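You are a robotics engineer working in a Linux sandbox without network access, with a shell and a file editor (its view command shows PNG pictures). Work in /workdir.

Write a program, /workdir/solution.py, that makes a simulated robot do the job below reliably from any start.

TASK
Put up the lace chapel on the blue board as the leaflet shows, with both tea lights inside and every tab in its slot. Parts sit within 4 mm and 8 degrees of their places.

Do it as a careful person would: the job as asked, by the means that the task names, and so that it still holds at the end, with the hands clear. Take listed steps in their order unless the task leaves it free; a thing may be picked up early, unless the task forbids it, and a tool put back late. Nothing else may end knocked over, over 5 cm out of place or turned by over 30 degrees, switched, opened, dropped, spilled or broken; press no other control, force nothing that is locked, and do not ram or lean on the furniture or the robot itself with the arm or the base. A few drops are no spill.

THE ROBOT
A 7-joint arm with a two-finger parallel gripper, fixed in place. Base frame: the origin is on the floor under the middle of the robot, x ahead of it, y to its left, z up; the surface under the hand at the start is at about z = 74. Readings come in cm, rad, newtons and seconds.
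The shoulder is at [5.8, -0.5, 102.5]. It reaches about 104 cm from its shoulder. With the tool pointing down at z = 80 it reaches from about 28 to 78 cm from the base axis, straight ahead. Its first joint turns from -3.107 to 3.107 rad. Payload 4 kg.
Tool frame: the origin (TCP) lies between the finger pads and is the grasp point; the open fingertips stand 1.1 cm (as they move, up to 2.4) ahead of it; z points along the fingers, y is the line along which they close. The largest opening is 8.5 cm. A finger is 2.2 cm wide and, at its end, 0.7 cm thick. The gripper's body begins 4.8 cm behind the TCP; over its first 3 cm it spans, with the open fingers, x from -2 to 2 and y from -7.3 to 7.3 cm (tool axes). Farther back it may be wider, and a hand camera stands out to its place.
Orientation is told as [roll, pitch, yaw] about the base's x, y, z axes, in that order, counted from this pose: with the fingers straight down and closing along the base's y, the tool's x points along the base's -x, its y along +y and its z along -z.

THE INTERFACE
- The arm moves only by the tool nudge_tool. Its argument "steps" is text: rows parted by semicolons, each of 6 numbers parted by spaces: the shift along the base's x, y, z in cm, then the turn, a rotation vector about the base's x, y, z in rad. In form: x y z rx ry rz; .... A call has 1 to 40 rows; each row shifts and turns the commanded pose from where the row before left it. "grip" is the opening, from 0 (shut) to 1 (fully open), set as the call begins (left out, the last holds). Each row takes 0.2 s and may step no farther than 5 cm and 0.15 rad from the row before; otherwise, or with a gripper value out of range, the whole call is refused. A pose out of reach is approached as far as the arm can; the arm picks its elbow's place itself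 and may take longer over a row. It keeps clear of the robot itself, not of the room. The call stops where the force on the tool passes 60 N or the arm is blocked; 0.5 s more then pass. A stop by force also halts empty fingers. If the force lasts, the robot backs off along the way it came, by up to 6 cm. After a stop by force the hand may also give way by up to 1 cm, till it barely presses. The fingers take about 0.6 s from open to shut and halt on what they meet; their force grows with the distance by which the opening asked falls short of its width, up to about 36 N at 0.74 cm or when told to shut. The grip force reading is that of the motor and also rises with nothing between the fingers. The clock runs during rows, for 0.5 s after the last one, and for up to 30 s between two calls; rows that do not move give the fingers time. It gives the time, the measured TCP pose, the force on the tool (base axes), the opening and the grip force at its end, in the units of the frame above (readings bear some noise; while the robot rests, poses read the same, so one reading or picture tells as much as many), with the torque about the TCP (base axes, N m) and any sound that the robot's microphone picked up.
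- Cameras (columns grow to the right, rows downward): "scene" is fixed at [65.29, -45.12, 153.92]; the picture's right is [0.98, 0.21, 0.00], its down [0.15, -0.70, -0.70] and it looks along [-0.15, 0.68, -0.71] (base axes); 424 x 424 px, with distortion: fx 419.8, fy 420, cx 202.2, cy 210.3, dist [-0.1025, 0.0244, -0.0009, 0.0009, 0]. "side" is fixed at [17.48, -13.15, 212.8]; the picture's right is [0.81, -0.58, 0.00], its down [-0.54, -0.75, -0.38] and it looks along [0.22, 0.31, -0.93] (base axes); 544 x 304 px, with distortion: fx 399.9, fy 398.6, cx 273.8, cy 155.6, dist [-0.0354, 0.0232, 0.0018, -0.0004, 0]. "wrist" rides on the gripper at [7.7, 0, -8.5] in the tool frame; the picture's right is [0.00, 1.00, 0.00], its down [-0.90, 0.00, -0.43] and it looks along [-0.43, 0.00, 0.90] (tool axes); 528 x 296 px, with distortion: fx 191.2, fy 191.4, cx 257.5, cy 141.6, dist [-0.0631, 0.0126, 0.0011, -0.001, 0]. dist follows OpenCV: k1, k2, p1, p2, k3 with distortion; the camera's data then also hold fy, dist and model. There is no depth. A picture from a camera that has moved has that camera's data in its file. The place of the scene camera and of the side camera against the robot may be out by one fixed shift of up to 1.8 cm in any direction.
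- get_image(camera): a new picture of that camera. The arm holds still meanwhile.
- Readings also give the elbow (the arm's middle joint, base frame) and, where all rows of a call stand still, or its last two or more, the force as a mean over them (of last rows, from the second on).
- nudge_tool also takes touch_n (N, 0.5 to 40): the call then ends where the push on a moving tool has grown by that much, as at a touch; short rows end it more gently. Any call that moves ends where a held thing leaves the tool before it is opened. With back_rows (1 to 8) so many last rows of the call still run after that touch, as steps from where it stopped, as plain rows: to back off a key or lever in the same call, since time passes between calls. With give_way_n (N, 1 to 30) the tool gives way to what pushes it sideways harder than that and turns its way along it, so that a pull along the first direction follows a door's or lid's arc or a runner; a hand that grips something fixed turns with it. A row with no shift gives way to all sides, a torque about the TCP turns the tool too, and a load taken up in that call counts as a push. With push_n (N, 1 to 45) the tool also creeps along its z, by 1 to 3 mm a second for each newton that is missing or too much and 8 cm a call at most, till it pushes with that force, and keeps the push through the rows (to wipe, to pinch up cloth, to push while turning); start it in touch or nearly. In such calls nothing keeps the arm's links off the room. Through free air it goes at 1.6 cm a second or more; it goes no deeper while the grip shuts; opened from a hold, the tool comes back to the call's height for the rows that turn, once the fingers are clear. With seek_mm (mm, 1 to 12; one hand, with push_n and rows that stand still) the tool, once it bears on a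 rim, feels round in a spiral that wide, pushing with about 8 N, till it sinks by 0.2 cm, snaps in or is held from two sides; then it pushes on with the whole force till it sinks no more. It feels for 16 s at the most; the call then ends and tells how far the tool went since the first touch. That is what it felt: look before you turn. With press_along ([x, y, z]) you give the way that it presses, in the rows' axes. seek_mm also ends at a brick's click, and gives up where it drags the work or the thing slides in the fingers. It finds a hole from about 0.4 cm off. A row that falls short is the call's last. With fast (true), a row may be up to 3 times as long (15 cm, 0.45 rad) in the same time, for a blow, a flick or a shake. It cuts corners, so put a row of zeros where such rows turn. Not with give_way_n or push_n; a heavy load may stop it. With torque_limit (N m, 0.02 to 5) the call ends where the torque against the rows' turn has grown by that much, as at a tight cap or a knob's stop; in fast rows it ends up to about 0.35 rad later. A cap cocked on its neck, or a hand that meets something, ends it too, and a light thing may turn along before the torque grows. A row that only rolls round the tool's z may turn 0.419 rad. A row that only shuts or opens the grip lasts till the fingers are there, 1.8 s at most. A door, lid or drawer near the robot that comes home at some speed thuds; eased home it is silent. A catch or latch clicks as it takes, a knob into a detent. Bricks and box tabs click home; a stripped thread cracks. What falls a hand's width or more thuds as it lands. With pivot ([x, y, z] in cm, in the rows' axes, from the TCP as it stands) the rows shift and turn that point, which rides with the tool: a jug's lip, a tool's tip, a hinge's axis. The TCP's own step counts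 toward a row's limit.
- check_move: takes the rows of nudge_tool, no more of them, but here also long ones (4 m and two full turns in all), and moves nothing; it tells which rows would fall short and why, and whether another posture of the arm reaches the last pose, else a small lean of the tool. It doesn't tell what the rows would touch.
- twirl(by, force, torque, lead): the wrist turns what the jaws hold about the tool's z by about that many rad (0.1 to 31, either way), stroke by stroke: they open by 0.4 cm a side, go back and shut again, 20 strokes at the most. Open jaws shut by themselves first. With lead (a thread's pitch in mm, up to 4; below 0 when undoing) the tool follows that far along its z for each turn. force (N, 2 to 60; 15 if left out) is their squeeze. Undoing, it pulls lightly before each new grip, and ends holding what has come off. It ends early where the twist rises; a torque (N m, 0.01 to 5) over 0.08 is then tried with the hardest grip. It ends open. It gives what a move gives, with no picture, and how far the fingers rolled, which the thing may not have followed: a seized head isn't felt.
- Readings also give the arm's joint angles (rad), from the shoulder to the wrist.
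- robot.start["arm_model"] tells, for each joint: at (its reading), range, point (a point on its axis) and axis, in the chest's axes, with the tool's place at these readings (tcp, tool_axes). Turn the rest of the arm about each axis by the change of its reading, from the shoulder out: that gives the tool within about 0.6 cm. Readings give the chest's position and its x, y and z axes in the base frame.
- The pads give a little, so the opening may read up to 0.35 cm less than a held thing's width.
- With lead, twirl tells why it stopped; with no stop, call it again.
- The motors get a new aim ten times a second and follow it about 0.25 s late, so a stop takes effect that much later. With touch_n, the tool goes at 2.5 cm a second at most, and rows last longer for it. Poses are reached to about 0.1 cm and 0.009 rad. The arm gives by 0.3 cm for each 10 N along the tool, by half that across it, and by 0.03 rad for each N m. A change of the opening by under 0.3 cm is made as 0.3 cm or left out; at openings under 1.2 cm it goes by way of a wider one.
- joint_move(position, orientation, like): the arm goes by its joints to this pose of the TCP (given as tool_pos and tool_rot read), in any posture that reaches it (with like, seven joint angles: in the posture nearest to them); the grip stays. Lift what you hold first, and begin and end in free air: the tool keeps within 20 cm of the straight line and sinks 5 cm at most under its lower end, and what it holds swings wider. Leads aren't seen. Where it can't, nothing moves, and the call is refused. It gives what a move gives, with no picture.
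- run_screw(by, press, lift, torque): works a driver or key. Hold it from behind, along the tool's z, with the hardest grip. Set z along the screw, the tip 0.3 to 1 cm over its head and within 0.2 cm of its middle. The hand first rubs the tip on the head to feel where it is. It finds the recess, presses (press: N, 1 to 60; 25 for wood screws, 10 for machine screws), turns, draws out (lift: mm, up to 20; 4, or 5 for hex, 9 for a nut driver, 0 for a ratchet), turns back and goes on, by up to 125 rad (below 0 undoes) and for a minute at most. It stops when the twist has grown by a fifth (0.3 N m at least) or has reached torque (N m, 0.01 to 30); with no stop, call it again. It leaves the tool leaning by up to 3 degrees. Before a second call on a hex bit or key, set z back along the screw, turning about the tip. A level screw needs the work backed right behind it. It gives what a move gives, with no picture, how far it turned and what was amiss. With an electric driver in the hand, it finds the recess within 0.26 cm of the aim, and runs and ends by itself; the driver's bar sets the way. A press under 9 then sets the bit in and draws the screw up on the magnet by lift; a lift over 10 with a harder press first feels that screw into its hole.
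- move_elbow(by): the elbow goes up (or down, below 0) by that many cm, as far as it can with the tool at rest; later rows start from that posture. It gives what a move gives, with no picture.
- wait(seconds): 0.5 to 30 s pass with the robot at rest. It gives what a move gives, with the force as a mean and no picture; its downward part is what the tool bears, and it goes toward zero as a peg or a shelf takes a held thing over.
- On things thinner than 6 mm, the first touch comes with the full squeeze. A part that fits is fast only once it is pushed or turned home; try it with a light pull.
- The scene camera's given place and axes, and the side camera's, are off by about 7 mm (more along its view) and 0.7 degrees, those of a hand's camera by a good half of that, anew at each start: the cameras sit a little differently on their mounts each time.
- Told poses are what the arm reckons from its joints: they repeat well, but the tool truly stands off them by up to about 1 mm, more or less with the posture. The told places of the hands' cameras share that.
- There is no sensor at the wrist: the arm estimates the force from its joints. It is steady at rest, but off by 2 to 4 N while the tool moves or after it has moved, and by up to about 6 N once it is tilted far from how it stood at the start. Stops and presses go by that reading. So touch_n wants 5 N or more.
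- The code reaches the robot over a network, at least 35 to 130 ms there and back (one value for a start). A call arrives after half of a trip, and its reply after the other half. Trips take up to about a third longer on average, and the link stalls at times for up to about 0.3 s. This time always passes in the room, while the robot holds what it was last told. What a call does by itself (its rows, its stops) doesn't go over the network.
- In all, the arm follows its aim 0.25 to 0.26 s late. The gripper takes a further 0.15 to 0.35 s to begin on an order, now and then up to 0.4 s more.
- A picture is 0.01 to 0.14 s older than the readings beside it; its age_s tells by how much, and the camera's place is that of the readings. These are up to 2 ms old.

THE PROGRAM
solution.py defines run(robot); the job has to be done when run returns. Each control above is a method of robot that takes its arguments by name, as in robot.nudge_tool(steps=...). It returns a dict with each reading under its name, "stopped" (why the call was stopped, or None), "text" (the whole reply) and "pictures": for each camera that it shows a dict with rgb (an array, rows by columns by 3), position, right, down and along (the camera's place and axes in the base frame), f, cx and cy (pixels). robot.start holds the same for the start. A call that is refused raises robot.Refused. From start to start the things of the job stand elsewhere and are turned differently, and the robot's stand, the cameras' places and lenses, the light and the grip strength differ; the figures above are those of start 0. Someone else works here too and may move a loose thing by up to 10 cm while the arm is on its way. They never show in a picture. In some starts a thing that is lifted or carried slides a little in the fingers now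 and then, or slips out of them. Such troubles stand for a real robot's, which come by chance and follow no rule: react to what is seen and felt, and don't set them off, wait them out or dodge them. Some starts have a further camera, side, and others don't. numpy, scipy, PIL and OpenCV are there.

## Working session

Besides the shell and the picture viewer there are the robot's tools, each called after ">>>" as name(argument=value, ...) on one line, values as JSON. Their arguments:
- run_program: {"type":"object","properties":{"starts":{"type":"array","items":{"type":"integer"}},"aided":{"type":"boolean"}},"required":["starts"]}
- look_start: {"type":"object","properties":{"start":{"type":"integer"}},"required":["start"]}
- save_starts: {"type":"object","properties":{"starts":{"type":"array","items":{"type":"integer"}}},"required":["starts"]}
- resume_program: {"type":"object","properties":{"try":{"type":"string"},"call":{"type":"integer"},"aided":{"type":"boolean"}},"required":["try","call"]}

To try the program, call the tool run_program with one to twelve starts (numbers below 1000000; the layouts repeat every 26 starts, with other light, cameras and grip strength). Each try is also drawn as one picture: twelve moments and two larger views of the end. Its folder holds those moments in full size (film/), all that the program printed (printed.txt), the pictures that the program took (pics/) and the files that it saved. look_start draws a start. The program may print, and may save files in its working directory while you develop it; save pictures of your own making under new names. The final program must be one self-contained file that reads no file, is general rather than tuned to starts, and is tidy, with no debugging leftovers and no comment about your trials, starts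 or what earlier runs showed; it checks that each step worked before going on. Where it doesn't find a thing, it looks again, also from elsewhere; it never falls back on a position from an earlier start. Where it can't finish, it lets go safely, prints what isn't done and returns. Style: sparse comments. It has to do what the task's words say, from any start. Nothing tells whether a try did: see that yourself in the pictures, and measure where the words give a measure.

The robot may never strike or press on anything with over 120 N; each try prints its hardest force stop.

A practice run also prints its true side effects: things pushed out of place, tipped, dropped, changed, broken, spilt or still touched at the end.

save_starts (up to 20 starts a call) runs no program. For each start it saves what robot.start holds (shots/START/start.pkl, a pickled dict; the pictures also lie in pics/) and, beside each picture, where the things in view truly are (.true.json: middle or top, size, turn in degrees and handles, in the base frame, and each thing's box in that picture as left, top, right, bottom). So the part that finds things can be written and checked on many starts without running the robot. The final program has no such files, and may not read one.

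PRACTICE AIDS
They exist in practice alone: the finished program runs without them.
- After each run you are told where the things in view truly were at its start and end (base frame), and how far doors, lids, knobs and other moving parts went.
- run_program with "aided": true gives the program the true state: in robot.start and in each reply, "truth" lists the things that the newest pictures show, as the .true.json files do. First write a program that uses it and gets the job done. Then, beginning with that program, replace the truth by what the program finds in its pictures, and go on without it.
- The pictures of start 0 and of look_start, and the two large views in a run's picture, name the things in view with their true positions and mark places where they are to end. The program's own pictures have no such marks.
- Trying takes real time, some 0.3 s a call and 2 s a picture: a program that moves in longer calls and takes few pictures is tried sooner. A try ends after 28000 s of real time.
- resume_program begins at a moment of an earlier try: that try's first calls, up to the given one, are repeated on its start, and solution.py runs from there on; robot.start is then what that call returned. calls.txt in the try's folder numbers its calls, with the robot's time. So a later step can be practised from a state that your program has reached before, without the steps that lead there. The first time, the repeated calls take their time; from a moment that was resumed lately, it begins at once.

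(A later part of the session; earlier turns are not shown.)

```bash
cd /workdir && cat src/10_model.py
```

```text
"""Puts up the lace chapel in the leaflet's order, guided by the wrist camera and by touch. Lengths are in cm."""
from collections import Counter, namedtuple
from contextlib import suppress
from functools import lru_cache, reduce
from itertools import groupby, product
from operator import itemgetter

import cv2
import numpy as np
from numpy.linalg import inv, norm
from scipy import ndimage
from scipy.linalg import eigvalsh
from scipy.optimize import least_squares, linprog
from scipy.sparse.csgraph import dijkstra
from scipy.spatial import ConvexHull, KDTree
from scipy.spatial.transform import Rotation

PI = np.pi
X, Y, Z = np.eye(3)
TABLE = 74.0
DECK = 1.8  # height of the board and the racks
TAB = 1.2
THICK = 0.25
PLAY = 0.035  # of a tab in its slot, to each side

# Right half of each panel's outline as (x, z), from the foot of the tab upward.
PANELS = {
    'fence': [(2.15, 0), (2.15, TAB), (2.9, TAB), (2.9, 4.25)],
    'tall wall': [(1.7, 0), (1.7, TAB), (2.5, TAB), (2.5, 13)],
    'long wall': [(4.3, 0), (4.3, TAB), (5.2, TAB), (5.2, 6.6)],
    'gable': [(2.5, 0), (2.5, TAB), (3.3, TAB), (3.3, 7.2), (0.05, 10.45)],
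    'fir': [(1, 0), (1, TAB), (2.3, TAB), (1.27, 4.05), (1.87, 4.05), (0.85, 6.9), (1.35, 6.9), (0.3, 9.2)],
}
HEIGHT = {**{kind: half[-1][1] for kind, half in PANELS.items()}, 'tea light': 3, 'roof': 6.55, 'spire': 9.9}
# Where a panel can be pinched across its edges: the width there, and how far along the panel that is.
PINCHES = {'fence': [(4.3, 0.2), (5.8, 2.6), (5.8, 3.4)], 'fir': [(2, 0.2), (4.6, TAB)],
           'tall wall': [(3.4, 0.2)] + [(5, z) for z in (2.5, 4.5, 6.5, 8.2, 10, 11.8)],
           'long wall': [(6.6, x) for x in (0, 1.6, 3.2)], 'gable': [(5, 0.2)] + [(6.6, z) for z in (2.8, 4.7, 6.2)]}
PLATES = {'board': (16, 8.5), 'narrow rack': (14.8, 4), 'wide rack': (12.9, 6)}
# What each plate takes where: kind, x, y, quarter turns.
SEATS = {
    'board': [('tea light', -6.8, 2.8, 0), ('tea light', 3.9, 2.8, 0),
              ('long wall', 3.9, 6.4, 0), ('long wall', 3.9, -0.8, 2), ('gable', -1.6, 2.8, 1), ('gable', 9.4, 2.8, 3),
              ('tall wall', -6.8, 5.6, 0), ('tall wall', -9.6, 2.8, 1), ('tall wall', -6.8, 0, 2),
              ('tall wall', -4, 2.8, 3), ('spire', -6.8, 2.8, 0), ('roof', 3.9, 2.8, 0),
              *[('fence', x, -6.2, 2) for x in (-12, -5.6, 5.6, 12)],
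              ('fir', -13.4, 4.5, 0), ('fir', 13.4, 5.5, 0), ('fir', 13.4, -0.5, 2)],
    'narrow rack': [(kind, 3.8 * (i - 3.5), 0, 1) for i, kind in enumerate(['fence'] * 4 + ['tall wall'] * 4)],
    'wide rack': [(kind, 3.8 * (i - 3), 0, 1)
                  for i, kind in enumerate(['fir'] * 3 + ['long wall'] * 2 + ['gable'] * 2)],
}
SEAT_HEIGHT = {'tea light': DECK, 'roof': 6.45, 'spire': 11.8}
STEPS = [('tea light',), ('long wall', 'gable'), ('tall wall',), ('spire', 'roof'), ('fence',), ('fir',)]


class Trouble(Exception):
    pass


class Dropped(Trouble):
    pass


def shift(v):
    T = np.eye(4)
    T[:3, 3] = v
    return T


def turn(v):
    T = np.eye(4)
    T[:3, :3] = Rotation.from_rotvec(v).as_matrix()
    return T


def flat(x, y, yaw, z=0.0):
    return shift([x, y, z]) @ turn(yaw * Z)


def carry(T, points):
    return np.asarray(points, float) @ T[:3, :3].T + T[:3, 3]


def unit(v):
    return v / (norm(v, axis=-1, keepdims=True) + 1e-12)


def piecemeal(function, array, size):
    """Applies a function to a few rows at a time, to spare memory."""
    return np.concatenate([function(rows) for rows in np.array_split(array, len(array) // size + 1)])


def wrap(angle):
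    return (angle + PI) % (2 * PI) - PI


def gap(A, B):
    """Shift and rotation vector, in the base's axes, that lead from pose A to pose B."""
    return np.r_[B[:3, 3] - A[:3, 3], Rotation.from_matrix(B[:3, :3] @ A[:3, :3].T).as_rotvec()]


def away(A, B):
    return norm(B[:3, 3] - A[:3, 3])


def moved(T, step):
    T = T.copy()
    T[:3, :3] = Rotation.from_rotvec(step[3:]).as_matrix() @ T[:3, :3]
    T[:3, 3] += step[:3]
    return T


def raised(T, by):
    return shift(by * Z) @ T


def dotted(corners, spacing, closed=True, trim=0.0):
    """Points along a chain of straight edges, and the direction of the edge at each."""
    corners = np.asarray(corners, float)
    points, tangents = [], []
    for a, b in zip(corners, np.roll(corners, -1, 0) if closed else corners[1:]):
        length = norm(b - a) - 2 * trim
        if length > 0:
            count = int(np.ceil(length / spacing)) + 1
            points += [a + unit(b - a) * (trim + s) for s in np.linspace(0, length, count)]
            tangents += [unit(b - a)] * count
    return np.reshape(points, (-1, 3)), np.reshape(tangents, (-1, 3))


def rectangle(x, y, z):
    return np.array([(x, -y, z), (x, y, z), (-x, y, z), (-x, -y, z)], float)


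def circle(radius, z, count=16):
    a = np.arange(count) * 2 * PI / count
    return np.c_[radius * np.cos(a), radius * np.sin(a), np.full(count, z)]


def outline(kind):
    half = PANELS[kind]
    return np.array([(x, 0, z) for x, z in half] + [(-x, 0, z) for x, z in half[::-1]], float)


def on_leaflet(points):
    """From the plane of the sheet, about its middle, to the frame of its stand; it leans back toward +y."""
    return carry(shift([0, 7.2, 15.5]) @ turn(np.radians(61) * X), points)


@lru_cache(None)
def pieces(kind):
    """The convex pieces of a thing."""
    if kind in PANELS:
        return [np.r_[rectangle(x0, THICK / 2, z0), rectangle(x1, THICK / 2, z1)]
                for (x0, z0), (x1, z1) in zip(PANELS[kind], PANELS[kind][1:]) if z1 > z0]
    if kind in PLATES:
        return [np.r_[rectangle(*PLATES[kind], 0), rectangle(*PLATES[kind], DECK)]]
    if kind == 'leaflet':
        return [hull(kind)]
    if kind == 'tea light':
        return [np.r_[circle(1.8, 0), circle(1.8, 1.8)]]
    if kind == 'spire':
        return [np.r_[rectangle(3.68, 3.68, 0.15), rectangle(0.4, 0.4, 6.8)]]
    slopes = [np.array([(6.4, 0, 4.9), (6.4, y, 0.15), (-6.4, y, 0.15), (-6.4, 0, 4.9)]) for y in (-4.79, 4.79)]
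    return slopes + [np.array([(5, 0, 4.9), (5, 0, 6.55), (-5, 0, 6.55), (-5, 0, 4.9)])]


@lru_cache(None)
def cloud(kind):
    """Points on a thing's surface, to keep the hand away from."""
    if kind in PANELS:
        rim = dotted(outline(kind), 0.4)[0]
        return np.concatenate([rim, rim[::2] * [0.66, 1, 1], rim[::2] * [0.33, 1, 1], rim[::2] * [0, 1, 1]])
    if kind in PLATES:
        x, y = PLATES[kind]
        loops = [rectangle(x - d, y - d, DECK) for d in np.arange(0, y, 1.5)] + [rectangle(x, y, 0.6)]
        return np.concatenate([dotted(loop, 1)[0] for loop in loops])
    if kind == 'leaflet':
        loops = [rectangle(20.5, 12.5 * s, 28.5 * (1 - s)) + (14.4 - 3.3 * s) * Y for s in np.linspace(0.01, 1, 20)]
        return np.concatenate([dotted(loop, 1.5)[0] for loop in loops])
    if kind == 'tea light':
        return np.r_[circle(1.8, 0), circle(1.8, 1.8), [3 * Z]]
    if kind == 'roof':
        loops = [rectangle(6.4, 4.9 - z, z) for z in np.arange(0.1, 4.9, 0.6)] + [pieces(kind)[2]]
    else:
        loops = [rectangle(3.7 - z / 2.1, 3.7 - z / 2.1, z) for z in np.arange(8) * 0.9]
        loops += [circle(radius, z, 4) for radius, z in ((0.8, 7.1), (0.8, 7.9), (0.8, 8.7), (0.1, 9.9))]
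    return np.concatenate([dotted(loop, 0.6)[0] for loop in loops])


@lru_cache(None)
def middle(kind):
    """About where a part balances."""
    if kind not in PANELS:
        return cloud(kind).mean(0)
    moments = cv2.moments(outline(kind)[:, ::2].astype(np.float32))
    return moments['m01'] / moments['m00'] * Z


@lru_cache(None)
def hull(kind):
    points = np.concatenate([cloud(kind) + side * THICK / 2 * Y for side in (1, -1)])
    return points[ConvexHull(points).vertices]


class Thing:
    """A part, a plate or a seat; its pose is told against a base, on which it rides, or else against the room."""

    def __init__(self, kind, local, base=None):
        self.kind, self.local, self.base = kind, local, base
        self.astray = False  # touched, and not yet known to stand properly
        self.seats = [Thing(k, flat(x, y, quarters * PI / 2, SEAT_HEIGHT.get(k, DECK - TAB)), self)
                      for k, x, y, quarters in SEATS.get(kind, [])]

    @property
    def pose(self):
        return self.base.pose @ self.local if self.base else self.local

    @property
    def bodies(self):
        return [carry(self.pose, piece) for piece in pieces(self.kind)]

    @property
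    def root(self):
        return self.base.root if self.base else self


def outside(body, points):
    """How far points lie outside a convex body; below 0 within it."""
    planes = ConvexHull(body, qhull_options='QJ').equations
    return (points @ planes[:, :-1].T + planes[:, -1]).max(-1)


def clouds(things):
    return np.concatenate([np.zeros((0, 3))] + [carry(thing.pose, cloud(thing.kind)) for thing in things])


# ---------------------------------------------------------------- the hand and the arm

SHOULDER = np.array([6.0, 0.0, 102.48])
UPPER_ARM, FOREARM, WRIST = 42.08, 31.43, 30.95
DOWN = turn(PI * Y)
CAMERA = np.array([7.63, -0.1, -8.42])
LENS = shift(CAMERA) @ turn(-0.445 * Y) @ turn(PI / 2 * Z)


def tip_length(opening):
    return np.sqrt(5.75 ** 2 - (opening / 2 - 0.56) ** 2) - 3.33


def solid(*levels):
    """Corners of a convex body, from (z, least x, most x, least y, most y) at each of its levels."""
    return np.array([(x, y, z) for z, x0, x1, y0, y1 in levels for x in (x0, x1) for y in (y0, y1)], float)


def finger_solids(opening):
    h, tip = opening / 2, tip_length(opening)
    swing = np.arccos((h - 0.56) / 5.75) - 0.991
    y, z = 3.06 + 3.17 * np.cos(swing), 3.17 * np.sin(swing) - 8.37
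    return [solid((tip, -1.1, 1.1, h, h + 0.7), (tip - 1, -1.1, 1.1, h, h + 0.7)),
            solid((tip - 0.6, -1.1, 1.1, h, h + 1.25), (tip - 4.2, -1.1, 1.1, h, h + 1.45)),
            solid((tip - 4, -1.35, 1.35, h, h + 1.5), (tip - 6.2, -1.95, 1.95, 0.7 * h, 0.7 * h + 1.8),
                  (-8.7, -1.95, 1.95, 0, 2)),
            solid((tip - 4.4, -0.7, 0.7, h, h + 2.8), (z + 0.3, -0.7, 0.7, 0, y + 0.75),
                  (z - 0.8, -0.7, 0.7, 0, y + 0.75))]


def hand_solids(opening):
    """The hand's convex pieces in the tool's frame, with the finger on the +y side only."""
    return finger_solids(opening) + [
        np.r_[circle(3.9, -10.7), circle(4.3, -36)],
        solid((-4.9, -1.5, 1.5, -2.2, 2.2), (-8.8, -2.6, 2.6, -4.4, 4.4), (-10.7, -3, 3, -3.9, 3.9)),
        solid((-8.4, -6.5, 0, -2.8, 2.8), (-12.5, -6.5, 0, -2.8, 2.8)),
        solid((-8.5, 7, 10, -2.2, 2.2), (-13, 3, 10.4, -2.2, 2.2)),
        solid((-14.4, 0, 8.5, -5, 5), (-17.7, 0, 8.5, -5, 5))]


@lru_cache(None)
def hand_field(opening):
    """Distance to the hand on a grid in the tool's frame, for y >= 0."""
    origin, cell = np.array([-10, 0, -36]), 0.2
    free = np.ones((126, 60, 216), bool)
    for body in hand_solids(opening):
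        low = np.maximum(0, (body.min(0) - origin) // cell).astype(int)
        high = ((body.max(0) - origin) // cell + 2).astype(int)
        index = np.mgrid[tuple(map(slice, low, high))].reshape(3, -1).T
        within = piecemeal(lambda points: outside(body, points), origin + cell * index, 5000) < cell / 2
        free[tuple(index[within].T)] = False
    field = ndimage.distance_transform_edt(free, cell) - ndimage.distance_transform_edt(~free, cell)
    return np.minimum(field, 4).astype(np.float16), origin, cell


def clearance(poses, opening, points):
    """The hand's distance, up to 4, from the nearest of the points at each pose."""
    field, origin, cell = hand_field(opening)
    poses = np.reshape(poses, (-1, 4, 4)).astype(np.float32)

    def nearest(poses):
        local = (points.astype(np.float32) - poses[:, None, :3, 3]) @ poses[:, :3, :3]
        local[..., 1] = abs(local[..., 1])
        index = np.rint((local - origin) / cell).astype(np.int32)
        inside = ((index >= 0) & (index < field.shape)).all(-1)
        distances = np.full(inside.shape, 4, np.float32)
        distances[inside] = field[tuple(index[inside].T)]
        return distances.min(1, initial=4)

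    return piecemeal(nearest, poses, 50)


def headroom(poses, opening, plates):
    """How far the hand stays off the table and the plates at each pose; only the fingertips may graze them."""
    points = np.concatenate(hand_solids(opening))
    points = np.r_[points, finger_solids(opening)[0] * [0, 1, 1], finger_solids(opening)[0] - 2 * Z]
    points = np.r_[points, points * [1, -1, 1]]
    margins = np.clip(0.15 * (tip_length(opening) - points[:, 2]), 0, 1.2) - 0.15

    def least(poses):
        places = points @ np.swapaxes(poses[:, :3, :3], 1, 2) + poses[:, None, :3, 3]
        room = places[..., 2] - TABLE
        for plate in plates:
            x, y = PLATES[plate.kind]
            room = np.minimum(room, (abs(carry(inv(plate.pose), places)) - [x + 0.3, y + 0.3, DECK]).max(-1))
        return (room - margins).min(1, initial=4)

    return piecemeal(least, poses, 200)


def joints(T):
    """Joint angles with the elbow up, and the distance from shoulder to wrist, for one pose or many."""
    wrist = T[..., :3, 3] - WRIST * T[..., :3, 2] - SHOULDER
    span = np.clip(norm(wrist, axis=-1), 12, UPPER_ARM + FOREARM - 0.01)
    base = np.arctan2(wrist[..., 1], wrist[..., 0])
    elbow = PI - np.arccos((UPPER_ARM ** 2 + FOREARM ** 2 - span ** 2) / (2 * UPPER_ARM * FOREARM))
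    lift = (np.arctan2(norm(wrist[..., :2], axis=-1), wrist[..., 2])
            - np.arccos((UPPER_ARM ** 2 + span ** 2 - FOREARM ** 2) / (2 * UPPER_ARM * span)))
    R = Rotation.from_euler('ZY', np.stack([base, lift + elbow], -1)).inv().as_matrix() @ T[..., :3, :3]
    bend = np.where(abs(np.arctan2(R[..., 1, 2], R[..., 0, 2])) < 1.9, 1, -1)
    hand = (np.arctan2(-bend * R[..., 1, 2], bend * R[..., 0, 2]), bend * np.arccos(np.clip(R[..., 2, 2], -1, 1)),
            np.arctan2(bend * R[..., 2, 1], bend * R[..., 2, 0]))
    return np.array([base, lift, elbow, *hand]), norm(wrist, axis=-1)


def tool_at(q):
    return (shift(SHOULDER) @ turn(q[0] * Z) @ turn(q[1] * Y) @ shift(UPPER_ARM * Z) @ turn(q[2] * Y)
            @ shift(FOREARM * Z) @ turn(-q[3] * Z) @ turn(q[4] * Y) @ turn((PI - q[5]) * Z) @ shift(WRIST * Z))


def strain(T):
    """Above 0 where a pose lies at the edge of what the arm can take."""
    q, span = joints(T)
    wound = np.minimum(span - 66, 10 * (abs(q[5]) - 2.85))
    return np.max([span - 72.3, 25.5 - span, 20 * (abs(q[4]) - 1.95), wound], 0)


def awkwardness(T):
    """A mild cost for a wrist that is far turned, straight or bent backward."""
    q = joints(T)[0]
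    return 0.15 * q[5] ** 2 + np.clip(10 * (0.3 - q[4]), 0, 2)


def column(T, top):
    """Poses from T straight up to a height, leaning back in the fingers' plane where they would be out of reach."""
    inward = unit((SHOULDER - T[:3, 3] + WRIST * T[:3, 2]) * [1, 1, 0])
    back = unit(np.cross(T[:3, 1], Z))
    back = back * np.sign(back @ inward) if abs(back @ inward) > 0.45 else inward
    path = [T]
    for z in np.linspace(T[2, 3], top, max(0, int(np.ceil((top - T[2, 3]) / 2))) + 1)[1:]:
        rise = (z - path[-1][2, 3]) * Z
        options = np.array([moved(path[-1], np.r_[rise, lean * np.cross(Z, back)]) for lean in np.arange(20) * 0.008])
        path.append(options[np.maximum(strain(options), 0).argmin()])
    return path


def swing(A, B, wrist):
    """Poses between two others, evenly spaced in the joints; `wrist` holds the last three joints' readings at A."""
    start, end = joints(A)[0], joints(B)[0]
    start[3:] = wrist + min(wrap(start[3:] - wrist), wrap(start[3:] * [1, -1, 1] + [PI, 0, PI] - wrist), key=norm)
    count = int(max(away(A, B) / 3, abs(end - start).max() / 0.11)) + 2
    return [tool_at(q) for q in np.linspace(start, end, count)[1:-1]]
```

```bash
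cd /workdir && cat src/85_debug.py src/90_wrap.py x/slip.py; cat rs.py lg.py; ls runs/033_start389 | head -20; head -c 5000 runs/033_start389/log.txt
```

```text
def xyt(T): return np.r_[T[:2, 3], np.degrees(np.arctan2(T[1, 0], T[0, 0]))].round(2)
STATE = dict(n=0, t=0, log=None)
np.set_printoptions(suppress=True, linewidth=200)
def trace(*a):
    if STATE['log']: print('%4d %6.1f' % (STATE['n'], STATE['t']), *a, file=STATE['log'], flush=True)
    elif STATE.get('echo'): print(*a)
def snap(arm, tag):
    arm.robot.get_image(camera='scene' if tag == 'scene' else 'wrist'); trace('snap', tag)
def hook(job): pass
def keep(job, part, views, centre, hints):
    import pickle, os
    if not STATE['log']: return
    save(job)
    STATE['saved'][STATE['n']]['case'] = dict(part=job.things.index(part), centre=centre, hints=hints, views=[v.lens['n'] for v in views])
    STATE.setdefault('cases', {})[STATE['n']] = STATE['saved'][STATE['n']]
    pickle.dump(STATE['cases'], open('cases.pkl', 'wb'))
    for v in views:
        name = 'view%d.pkl' % v.lens['n']
        if not os.path.exists(name) and len(STATE['cases']) < 25:
            pickle.dump({**v.lens, 'rgb': cv2.imencode('.webp', np.asarray(v.lens['rgb'], np.uint8), [cv2.IMWRITE_WEBP_QUALITY, 101])[1]}, open(name, 'wb'))
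def save(job):
    import pickle
    if not STATE['log']: return
    th = job.things
    rec = [(t.kind, t.local.tolist(), t.base and (th.index(t.root), t.root.seats.index(t.base))) for t in th]
    STATE.setdefault('saved', {})[STATE['n']] = dict(things=rec, mount=job.arm.mount.tolist(), aim=job.arm.aim.tolist(), area=job.area.tolist(), astray=[t.astray for t in th])
    pickle.dump(STATE['saved'], open('states.pkl', 'wb'))
def restore(job, d):
    job.things = th = [Thing(k, np.array(l)) for k, l, b in d['things']]
    for t, (k, l, b) in zip(th, d['things']):
        if b: t.base = th[b[0]].seats[b[1]]
        if k == 'board': job.board = t
    job.mark_area()
    for t, a in zip(th, d.get('astray', [])): t.astray = a
    job.arm.mount, job.arm.aim = np.array(d['mount']), np.array(d['aim'])
class Spy:
    def __init__(s, r): s.r = r; s.start = r.start; s.Refused = r.Refused; s.calls = []
    def __getattr__(s, name):
        def f(**k):
            out = getattr(s.r, name)(**k); STATE['n'] += 1; STATE['t'] = out.get('time_s', STATE['t'])
            STATE['opening'] = out.get('grip_width', STATE.get('opening'))
            for p in (out.get('pictures') or {}).values(): p['n'], p['opening'] = STATE['n'], STATE['opening']
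            s.calls.append((STATE['n'], name, k, {a: b for a, b in out.items() if a != 'pictures'}))
            odd = {a: b for a, b in out.items() if 'sound' in a or 'reach' in a or (a == 'stopped' and b)}
            if odd: trace('!!', odd)
            return out
        return f
_run = run
def run(robot):
    import pickle
    STATE['log'] = open('log.txt', 'w'); spy = Spy(robot)
    try: _run(spy)
    finally: pickle.dump(spy.calls, open('calls.pkl', 'wb'))

_H=dict(done=set(),rng=None,rows=None,count=3,kinds=('fir','fence','roof','spire','gable'))
def hook(job):
    part=job.held
    if _H['rng'] is None:
        _H['rng']=rng=np.random.default_rng(int(abs(job.board.pose[0,3])*1e6)); _H['job']=job
        pool=[t for t in job.things+[part] if t.kind in (_H['kinds'] or set(HEIGHT)-{'tea light'})]
        _H['targets']=[pool[i] for i in rng.permutation(len(pool))[:_H['count']]]
    if part in _H['targets']:
        _H['targets'].remove(part)
        _H['rows']=int(_H['rng'].choice([1,3,4,5,6,7,8,10,11,12,14,16,18,21,24,31,40,55]))
_get=Spy.__getattr__
def _nudge(s,**k):
    f=_get(s,'nudge_tool'); job=_H.get('job')
    if _H['rows'] is None: return f(**k)
    rows=k['steps'].split(';')
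    if not job.held or 'touch_n' in k: _H['rows']=min(_H['rows'],len(rows)//2)
    if len(rows)<=_H['rows']:
        _H['rows']-=len(rows); return f(**k)
    n,_H['rows']=_H['rows'],None
    if not job.held: return f(**k)
    if n: f(**{**k,'steps':';'.join(rows[:n])})
    out=f(steps=';'.join(rows[n:n+3]),grip=min(1,(job.grip.width+1.2)/8.5))
    out=f(steps='0 0 0 0 0 0;0 0 0 0 0 0',grip=0)
    trace('FORCED',job.held.kind,out['tool_pos'],out['grip_width'])
    if out['grip_width']<0.1: out['stopped']='the held thing left the tool'
    else: out['stopped']='left the tool in part'
    return out
Spy.nudge_tool=_nudge
def _build(job):
    for kinds in STEPS:
        try: job.complete(kinds)
        except Trouble as t:
            trace('GAVE UP',t); print('GAVE UP',t)
            job.things=[p for p in job.things if not p.astray]
    job.review(); job.complete(())
Job.build=_build
import sys,glob,re,numpy as np
# compact story of mishaps
for d in sorted(glob.glob('runs/'+sys.argv[1])):
    print('#',d[5:]); out=[]; lo,hi=(int(sys.argv[2]),int(sys.argv[3])) if len(sys.argv)>2 else (0,1e9); odd=False
    def flush():
        global out,odd
        if odd: print(' '.join(out))
        out=[]; odd=False
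    tries=0
    for l in open(d+'/log.txt'):
        try: n=int(l[:4])
        except ValueError: continue
        if not lo<=n<=hi: continue
        s=l[12:].strip(); w=s.split()
        if not w: continue
        if tries and w[0] not in('TRY','h','SLID','sight','!!','others'): out.append('t%d'%tries); odd|=tries>4; tries=0
        if w[0]=='==': flush(); out.append('%d %s:'%(n,s[3:].split(' [')[0]))
        elif w[0]=='FORCED': out.append('F'); odd=True
        elif w[0]=='FOUND':
            k,T=eval(s[s.index('('):]); T=np.array(T); out.append('[%d %s %s %.0f° z%.1f]'%(n,k[:2],w[1],np.degrees(np.arccos(T[2,2].clip(-1,1))),T[2,3]-74)); odd=True
        elif w[0]=='RESCUE':
            a,b=eval(re.search(r'w (\(.*?\)) at',s).group(1)); out.append('R%.0f:%s>%s'%(float(w[2]),'scoop' if b==2.5 else 'face' if b==1.3 else 'pinch%g'%a,'deck' if ' deck ' in s else w[-1]))
        elif w[0]=='gripped' and odd: out.append('g'+w[1])
        elif w[0]=='TRY': tries+=1
        elif w[0]=='TROUBLE' and 'forced' not in s: out.append('!%d %s!'%(n,re.sub(r'stopped in row \d+: |the ','',s[8:].split(' [')[0])[:30])); odd=True
        elif w[0] in('PUSH','GAVE','MOVED','ELSEWHERE'): out.append(w[0]); odd=True
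    flush()
import sys,re
run,lo,hi=sys.argv[1],int(sys.argv[2]),int(sys.argv[3]); skip=sys.argv[4] if len(sys.argv)>4 else 'go over|   fit|   h |row 1.}|snap'
for l in open(f'runs/{run}/log.txt'):
    try: n=int(l[:4])
    except ValueError: continue
    if lo<=n<=hi and not re.search(skip,l):
        l=re.sub(r', \[0.0, 0.0, 0.0, 1.0\]\]\)| q \[.*|np.float64|; the commanded.*','',l.rstrip()); print(re.sub(r'(\.\d\d)\d+',r'\1',re.sub(' +',' ',l[:4]+l[11:]))[:170])
calls.pkl
calls.txt
cases.pkl
film
film.png
log.txt
pics
printed.txt
solution.py
states.pkl
view101.pkl
view103.pkl
view105.pkl
view107.pkl
view110.pkl
view112.pkl
view114.pkl
view116.pkl
view152.pkl
view154.pkl
  13   23.4 board [(0.95, [59.33, 23.0, 55.0]), (0.74, [60.33, 24.67, 55.0])]
  13   23.4 narrow rack [(0.83, [44.0, 38.67, 44.12]), (0.63, [41.67, 36.0, 45.26])]
  13   23.4 wide rack [(0.78, [74.33, 2.67, 45.84]), (0.68, [73.33, 1.33, 48.13])]
  13   23.4 roof [(0.52, [59.67, 63.0, 23.49]), (0.52, [57.67, 62.0, 32.66])]
  13   23.4 spire [(0.81, [33.83, 47.17, 15.47]), (0.6, [61.67, 64.5, 86.52])]
  13   23.4 tea light [(0.87, [61.83, 3.67, -1.15]), (0.85, [82.5, -9.5, 1.15])]
  13   23.4 [('leaflet', [19.0, 87.33, -46.02]), ('leaflet', [81.0, 39.0, -36.28]), ('board', [59.56, 23.28, 55.4]), ('narrow rack', [43.96, 38.86, 45.0]), ('wide rack', [74.76, 2.51, 46.12]), ('spire', [33.79, 47.11, 13.29]), ('tea light', [61.68, 3.81, -1.15]), ('tea light', [82.57, -9.22, 1.15])]
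  17   36.4 !! {'out of reach, approached as far as the arm can': 'row 1'}
  26   46.0 !! {'out of reach, approached as far as the arm can': 'row 1'}
  31   51.6 !! {'out of reach, approached as far as the arm can': 'row 1'}
  32   51.6 mount [-0.2079 -0.1488 -0.5815  0.0023  0.0073  0.014 ] [  59.92   23.12 -124.77] shares [0.06, 0.63] 8
  32   51.6 narrow rack [(0.88, [44.67, 38.67, 44.12]), (0.66, [42.0, 36.0, 44.12])]
  32   51.6 wide rack [(0.85, [75.0, 2.0, 46.41]), (0.67, [73.33, 0.33, 46.41])]
  32   51.6 roof [(0.54, [58.67, 62.0, 32.66]), (0.53, [60.67, 63.0, 23.49])]
  32   51.6 spire [(0.85, [34.33, 47.5, 20.05]), (0.61, [62.67, 64.67, 86.52])]
  32   51.6 tea light [(0.96, [62.17, 3.33, -1.15]), (0.93, [82.83, -10.33, -1.15]), (0.56, [-27.17, -65.67, 0.0])]
  32   51.6 [('board', [59.92, 23.12, -124.77]), ('leaflet', [82.33, 39.0, -36.28]), ('leaflet', [20.0, 88.0, -46.02]), ('narrow rack', [44.64, 38.92, 44.61]), ('wide rack', [75.07, 1.83, 46.28]), ('spire', [34.27, 47.37, 17.03]), ('tea light', [62.14, 3.25, -1.15]), ('tea light', [82.91, -10.39, -1.15])]
  45   82.6 board [(0.99, [59.67, 23.0, 55.0]), (0.74, [58.67, 21.33, 55.0])]
  45   82.6 narrow rack [(0.88, [44.67, 38.67, 44.12]), (0.66, [43.33, 37.33, 44.12])]
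  45   82.6 wide rack [(0.85, [74.67, 1.67, 46.41]), (0.67, [73.33, 0.33, 46.41])]
  45   82.6 roof [(0.56, [58.67, 62.33, 32.66]), (0.5, [60.67, 63.0, 23.49])]
  45   82.6 spire [(0.84, [34.17, 47.33, 14.9]), (0.51, [34.67, 46.0, 14.9])]
  45   82.6 tea light [(0.96, [62.0, 3.17, -1.15]), (0.92, [82.83, -10.33, -1.15]), (0.56, [-27.17, -65.67, 0.0])]
  45   82.6 [('leaflet', [81.67, 38.67, -36.28]), ('leaflet', [20.0, 88.0, -47.17]), ('board', [60.05, 22.99, 55.02]), ('narrow rack', [44.68, 38.95, 44.53]), ('wide rack', [75.08, 1.78, 46.03]), ('roof', [58.71, 62.49, 29.08]), ('spire', [34.36, 47.43, 16.2]), ('tea light', [62.14, 3.24, -1.15]), ('tea light', [82.87, -10.41, -1.15])]
  45   82.6 go over z 101.5 room 4.0 strain -12.7
  47   92.5 go over z 94.1 room 4.0 strain -11.7
  49   94.9 go over z 92.0 room 4.0 strain -5.6
  51   98.6 !! {'out of reach, approached as far as the arm can': 'row 1'}
  52   98.6 go over z 92.0 room 4.0 strain -5.3
  54  103.0 inspect narrow rack [-0.   -0.    0.73] [44.5  39.04 44.7 ] [231.    36.     0.55]
  54  103.0 go over z 101.5 room 4.0 strain -2.4
  56  107.4 go over z 92.0 room 4.0 strain -2.4
  58  110.8 go over z 92.0 room 4.0 strain -18.2
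  60  118.5 !! {'out of reach, approached as far as the arm can': 'row 1'}
  61  118.5 go over z 92.0 room 4.0 strain -15.1
  63  123.9 inspect wide rack [-0.23  0.24 -1.91] [75.04  1.94 46.18] [278.    67.     0.64]
  63  123.9 plan cost 0.7
  63  123.9 == tea light [62.14  3.24 -1.15] to [-6.8  2.8  0. ] grasp [ 0.  -0.   2.8] lean 0 cost 0.0
  63  123.9 go over z 92.0 room 4.0 strain -12.5
  66  132.4 sight tea light n 32 support 16.0 share 1.00 [62.07  3.41 -1.15] moved [-0.07  0.16 -0.  ]
  68  134.2 sight tea light n 32 support 16.0 share 1.00 [62.05  3.43 -1.15] moved [-0.02  0.03 -0.  ]
  71  138.9 gripped 3.52 [-0.004 -0.063  0.03   0.002 -0.001  0.   ] [-0.2 -0.7  0. ] q [ 0.12   0.892  0.115  1.415 -0.122  0.84  -0.379]
  72  140.5 low way [3.8 3.8 3.8 3.8 3.8 3.8]
  74  145.6 sight board n 39 support 14.0 share 0.29 [60.07 22.96 55.37] moved [-0.02 -0.03  0.35]
  74  145.6    others [([59.97, 22.81, 55.42], [33.0, 12.0, 0.24]), ([59.9, 23.16, 52.55], [31.0, 9.0, 0.26]), ([53.46, 13.44, 55.14], [36.0, 2.0, 0.09]), ([55.93, 17.08, 54.57], [35.0, 1.0, 0.08])]
  74  145.6 ELSEWHERE
  74  145.6 low way [3.8]
  76  148.6 sight board n 45 support 18.0 share 0.19 [60.05 22.99 55.05] moved [0.   0.01 0.03]
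  76  148.6    others [([59.78, 22.61, 55.17], [28.0, 2.0, 0.05]), ([59.79, 22.61, 55.16], [30.0, 2.0, 0.05]), ([58.83, 21.24, 55.05], [21.0, 0.0, 0.01]), ([61.57, 25.19, 55.0], [31.0, 0.0, 0.02])]
  76  148.6 ELSEWHERE
  76  148.6 low way [3.8 3.8 3.8 3.8 3.8 4.6 6.7 7.  7.  6.8 6.8 6.1 6.2]
  78  158.4 sight board n 54 support 16.0 share 0.27 [60.07 22.77 54.31] moved [-0.17 -0.14 -0.71]
  78  158.4    others [([59.88, 22.64, 53.17], [49.0, 14.0, 0.24]), ([59.63, 22.64, 51.21], [35.0, 8.0, 0.14]), ([58.51, 21.23, 56.68], [
```

```bash
cd /workdir && python3 rs.py '033_start366'; python3 rs.py '033_start323'; python3 rs.py '033_start344'; grep -h " roof \[(" runs/03[23]_*/log.txt | cut -c1-110 | awk '{print $1,$4,$5,$6,$8}' | tr '\n' ';'; cat sur.py
```

```text
# 033_start366
71 tea light: [113 te 1.62 4° z1.7]
113 gable: F !125 part left tool! [145 ga 1.66 91° z0.3] R72:pinch6.6>deck PUSH [173 ga 1.83 92° z0.4] R32:pinch6.6>deck g6.59 [216 ga 1.72 91° z2.0] R12:scoop>board g0.24 t4 [292 ga 1.58 0° z0.6]
292 gable: F !308 left tool in part! [330 ga 1.63 0° z0.6]
488 roof: F !500 part left tool! [521 ro 1.72 139° z5.4] [538 ro 1.69 140° z5.4] R18:face>table g0.24 !546 part left tool! [565 ro 1.73 139° z5.4] R26:face>table g0.24 [603 ro 1.80 126° z4.8] R17:face>table g0.24 [641 ro 1.68 113° z4.6] R17:face>table g0.24 [680 ro 1.78 126° z4.8] R25:face>table g0.24 [718 ro 1.66 113° z4.6] R25:face>table g0.24 [756 ro 1.78 126° z4.9] R33:face>table g0.24 [794 ro 1.64 113° z4.6] R33:face>table g0.24 [830 ro 1.79 126° z4.8] R41:face>table g0.24 [868 ro 1.66 113° z4.6] R41:face>table g0.24 [905 ro 1.70 127° z4.7] R49:face>table g0.24 [943 ro 1.73 113° z4.6] R49:face>table g0.24 [981 ro 1.68 126° z4.8] R57:face>table PUSH [1006 ro 1.68 127° z4.7] R57:face>table PUSH [1028 ro 1.69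 127° z4.6] R17:face>table g0.24 [1066 ro 1.73 113° z4.6] R57:face>table PUSH [1089 ro 1.68 112° z4.7] R17:face>table g0.24 [1126 ro 1.77 126° z4.8] R57:face>table PUSH [1150 ro 1.63 127° z4.5] R17:face>table g0.24 [1189 ro 1.72 113° z4.6] R57:face>table PUSH [1214 ro 1.67 114° z4.6] R17:face>table g0.24 [1253 ro 1.75 127° z4.8] R65:face>table PUSH [1277 ro 1.70 127° z4.6] R17:face>table g0.24 [1317 ro 1.66 113° z4.6] R57:face>table PUSH [1338 ro 1.63 113° z4.6] R57:face>table PUSH [1359 ro 1.64 113° z4.7] R57:face>table PUSH [1379 ro 1.67 113° z4.7] R57:face>table PUSH [1401 ro 1.70 113° z4.7] R25:face>table g0.24 [1440 ro 1.79 126° z4.9] R57:face>table PUSH GAVE
1545 fence: t5
1609 fence: t5
# 033_start323
104 gable: F !116 part left tool! [135 ga 1.48 81° z0.5] R1000:face>board PUSH [164 ga 1.57 82° z0.7] R1000:face>board PUSH [191 ga 1.52 82° z0.7] R1000:face>board PUSH !202 a pose was out of reach! [215 ga 1.48 83° z0.7] R1000:face>board PUSH [244 ga 1.58 82° z0.6] R1000:face>board PUSH !255 a pose was out of reach! [267 ga 1.63 82° z0.5] R1000:face>board PUSH [295 ga 1.61 84° z0.8] R1000:face>board PUSH [323 ga 1.62 84° z0.7] R1000:face>board PUSH [351 ga 1.60 84° z0.8] R1000:face>board PUSH !362 a pose was out of reach! [375 ga 1.64 85° z0.6] R254:pinch6.6>deck PUSH [403 ga 1.58 84° z0.8] R266:pinch6.6>deck PUSH !415 a pose was out of reach! [427 ga 1.34 85° z0.7] R256:pinch6.6>deck PUSH [454 ga 1.63 84° z0.8] R238:pinch6.6>deck PUSH [482 ga 1.56 87° z0.9] R194:pinch6.6>deck PUSH [511 ga 1.64 87° z0.9] R194:pinch6.6>deck PUSH [543 ga 1.58 85° z0.8] R190:pinch6.6>deck PUSH [571 ga 1.45 91° z1.2] R226:pinch6.6>deck PUSH [600 ga 1.43 93° z1.3] R86:pinch5>deck PUSH [628 ga 1.46 91° z1.1] R226:pinch6.6>deck PUSH [658 ga 1.48 91° z1.1] R226:pinch6.6>deck PUSH [688 ga 1.49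 91° z1.1] R230:pinch6.6>deck PUSH !700 a pose was out of reach! [712 ga 1.48 91° z1.0] R144:pinch5>deck PUSH [740 ga 1.48 91° z1.1] R229:pinch6.6>deck PUSH [768 ga 1.46 90° z1.1] R229:pinch6.6>deck PUSH !779 a pose was out of reach! [790 ga 1.24 91° z0.0] R1000:face>board PUSH [818 ga 1.44 91° z0.2] R32:pinch6.6>deck g6.6 ELSEWHERE ELSEWHERE [867 ga 1.71 91° z2.0] R12:scoop>board g0.25 t1 [912 ga 1.71 0° z0.6]
912 gable: t1 GAVE
1072 spire: !1077 spire was moved!
1100 fence: t6
1225 fence: F !1241 part left tool! [1260 fe 2.07 0° z0.7]
1260 fir: F !1271 part left tool! [1291 fi 1.17 103° z4.5] R55:face>board g0.25 t1 [1334 fi 1.76 0° z0.6]
# 033_start344
335 spire: F !348 part left tool! [368 sp 1.77 122° z5.1] [384 sp 1.55 120° z5.1] R1000:pinch1.45>board [402 sp 1.47 120° z5.2] R1000:pinch1.45>board PUSH [424 sp 1.53 120° z5.2] R1000:pinch1.45>board [441 sp 1.49 120° z5.2] R1000:pinch1.45>board PUSH [463 sp 1.47 114° z4.5] R1000:pinch1.45>board [480 sp 1.52 114° z4.5] R1000:pinch1.45>board PUSH [501 sp 1.50 114° z4.5] R1000:pinch1.45>board [518 sp 1.51 114° z4.5] R1000:pinch1.45>board PUSH [541 sp 1.51 106° z3.6] R1000:pinch1.45>board [558 sp 1.50 107° z3.6] R1000:pinch1.45>board PUSH [579 sp 1.48 107° z3.6] R1000:pinch1.45>board [596 sp 1.46 107° z3.6] R1000:pinch1.45>board PUSH [618 sp 1.53 107° z3.6] R1000:pinch1.45>board [635 sp 1.49 107° z3.6] R1000:pinch1.45>board PUSH [657 sp 1.51 107° z3.6] R1000:pinch1.45>board [674 sp 1.46 107° z3.6] R1000:pinch1.45>board PUSH [696 sp 1.40 108° z3.6] R1000:pinch1.45>board [714 sp 1.43 108° z3.6] R1000:pinch1.45>board PUSH [735 sp 1.48 108° z3.6] R1000:pinch1.45>board [753 sp 1.48 108° z3.6] R1000:pinch1.45>board PUSH [776 sp 1.50 108° z3.6] R1000:pinch1.45>board PUSH [798 sp 1.42 107° z3.6] R1000:pinch1.45>board PUSH [820 sp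 1.49 108° z3.6] R1000:pinch1.45>board PUSH [842 sp 1.50 107° z3.6] R1000:pinch1.45>board PUSH [863 sp 1.51 108° z3.7] R1000:pinch1.45>board PUSH [885 sp 1.44 107° z3.6] R1000:pinch1.45>board PUSH [906 sp 1.48 108° z3.6] R1000:pinch1.45>board PUSH [927 sp 1.43 108° z3.6] R1000:pinch1.45>board PUSH [950 sp 1.49 107° z3.6] R1000:pinch1.45>board PUSH [972 sp 1.42 108° z3.6] R1000:pinch1.45>board PUSH [995 sp 1.51 107° z3.6] R1000:pinch1.45>board PUSH [1015 sp 1.50 108° z3.7] R1000:pinch1.45>board PUSH [1036 sp 1.47 107° z3.6] R1000:pinch1.45>board PUSH [1056 sp 1.55 108° z3.7] R1000:pinch1.45>board PUSH [1079 sp 1.42 108° z3.7] R1000:pinch1.45>board PUSH [1100 sp 1.50 108° z3.7] R1000:pinch1.45>board PUSH [1121 sp 1.53 108° z3.7] R1000:pinch1.45>board PUSH [1142 sp 1.50 108° z3.7] R1000:pinch1.45>board PUSH GAVE
1296 fir: F !1308 part left tool! [1327 fi 1.37 0° z0.7]
1327 fir: F !1343 part left tool! [1362 fi 1.72 0° z0.7]
1362 fir: !1371 part left tool! [1391 fi 1.36 0° z0.7]
13 [(0.65, [52.33, 9.67, (0.52,;31 [(0.85, [52.67, 9.33, (0.54,;13 [(0.69, [33.0, 65.0, (0.54,;30 [(0.74, [33.0, 65.0, (0.56,;13 [(0.73, [35.67, 46.67, (0.66,;30 [(0.83, [37.33, 45.67, (0.58,;13 [(0.72, [37.0, 59.33, (0.56,;30 [(0.74, [36.67, 58.33, (0.59,;13 [(0.82, [52.67, 9.0, (0.53,;31 [(0.86, [52.67, 9.0, (0.54,;13 [(0.79, [30.67, 64.67, (0.51,;30 [(0.8, [30.33, 64.67, (0.53,;13 [(0.68, [63.67, 11.33, (0.48,;32 [(0.78, [63.67, 11.33, (0.51,;13 [(0.83, [32.0, 59.33, (0.57,;30 [(0.82, [32.0, 59.0, (0.55,;13 [(0.8, [41.0, 52.0, (0.52,;30 [(0.79, [41.0, 51.67, (0.5,;13 [(0.75, [36.67, 46.67, (0.59,;30 [(0.83, [37.33, 46.0, (0.58,;13 [(0.53, [58.0, 62.0, (0.52,;30 [(0.55, [58.33, 62.33, (0.52,;13 [(0.79, [41.67, 51.67, (0.51,;30 [(0.78, [41.0, 51.67, (0.52,;13 [(0.67, [52.33, 9.33, (0.52,;31 [(0.86,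 [52.67, 9.33, (0.55,;13 [(0.7, [33.0, 65.0, (0.5,;30 [(0.74, [33.0, 65.0, (0.56,;13 [(0.73, [35.67, 46.67, (0.66,;30 [(0.83, [37.33, 46.0, (0.59,;13 [(0.79, [30.67, 64.67, (0.51,;30 [(0.81, [30.33, 64.67, (0.53,;13 [(0.71, [32.67, 56.67, (0.49,;32 [(0.72, [32.33, 57.0, (0.55,;13 [(0.77, [29.0, 52.0, (0.57,;30 [(0.79, [29.0, 52.33, (0.59,;13 [(0.76, [32.33, 65.33, (0.55,;30 [(0.8, [32.33, 65.67, (0.55,;13 [(0.68, [63.67, 11.33, (0.48,;32 [(0.75, [63.67, 11.33, (0.53,;13 [(0.63, [55.67, 16.0, (0.45,;31 [(0.8, [55.67, 15.67, (0.51,;13 [(0.82, [31.67, 59.33, (0.57,;30 [(0.8, [32.0, 59.0, (0.53,;13 [(0.8, [41.0, 52.0, (0.52,;30 [(0.79, [41.0, 51.67, (0.5,;13 [(0.52, [59.67, 63.0, (0.52,;32 [(0.54, [58.67, 62.0, (0.53,;45 [(0.56, [58.67, 62.33, (0.5,;from lib import *
import resource,tracemalloc
STATE['echo']=1
run=sys.argv[1]; j=Job.__new__(Job); j.board=None
views=[getview(run,n,np.eye(4)) for n in imagecalls(run)[:7]]
print('rss',resource.getrusage(0).ru_maxrss//1024)
print(j.identify(views)); print('rss',resource.getrusage(0).ru_maxrss//1024)
```

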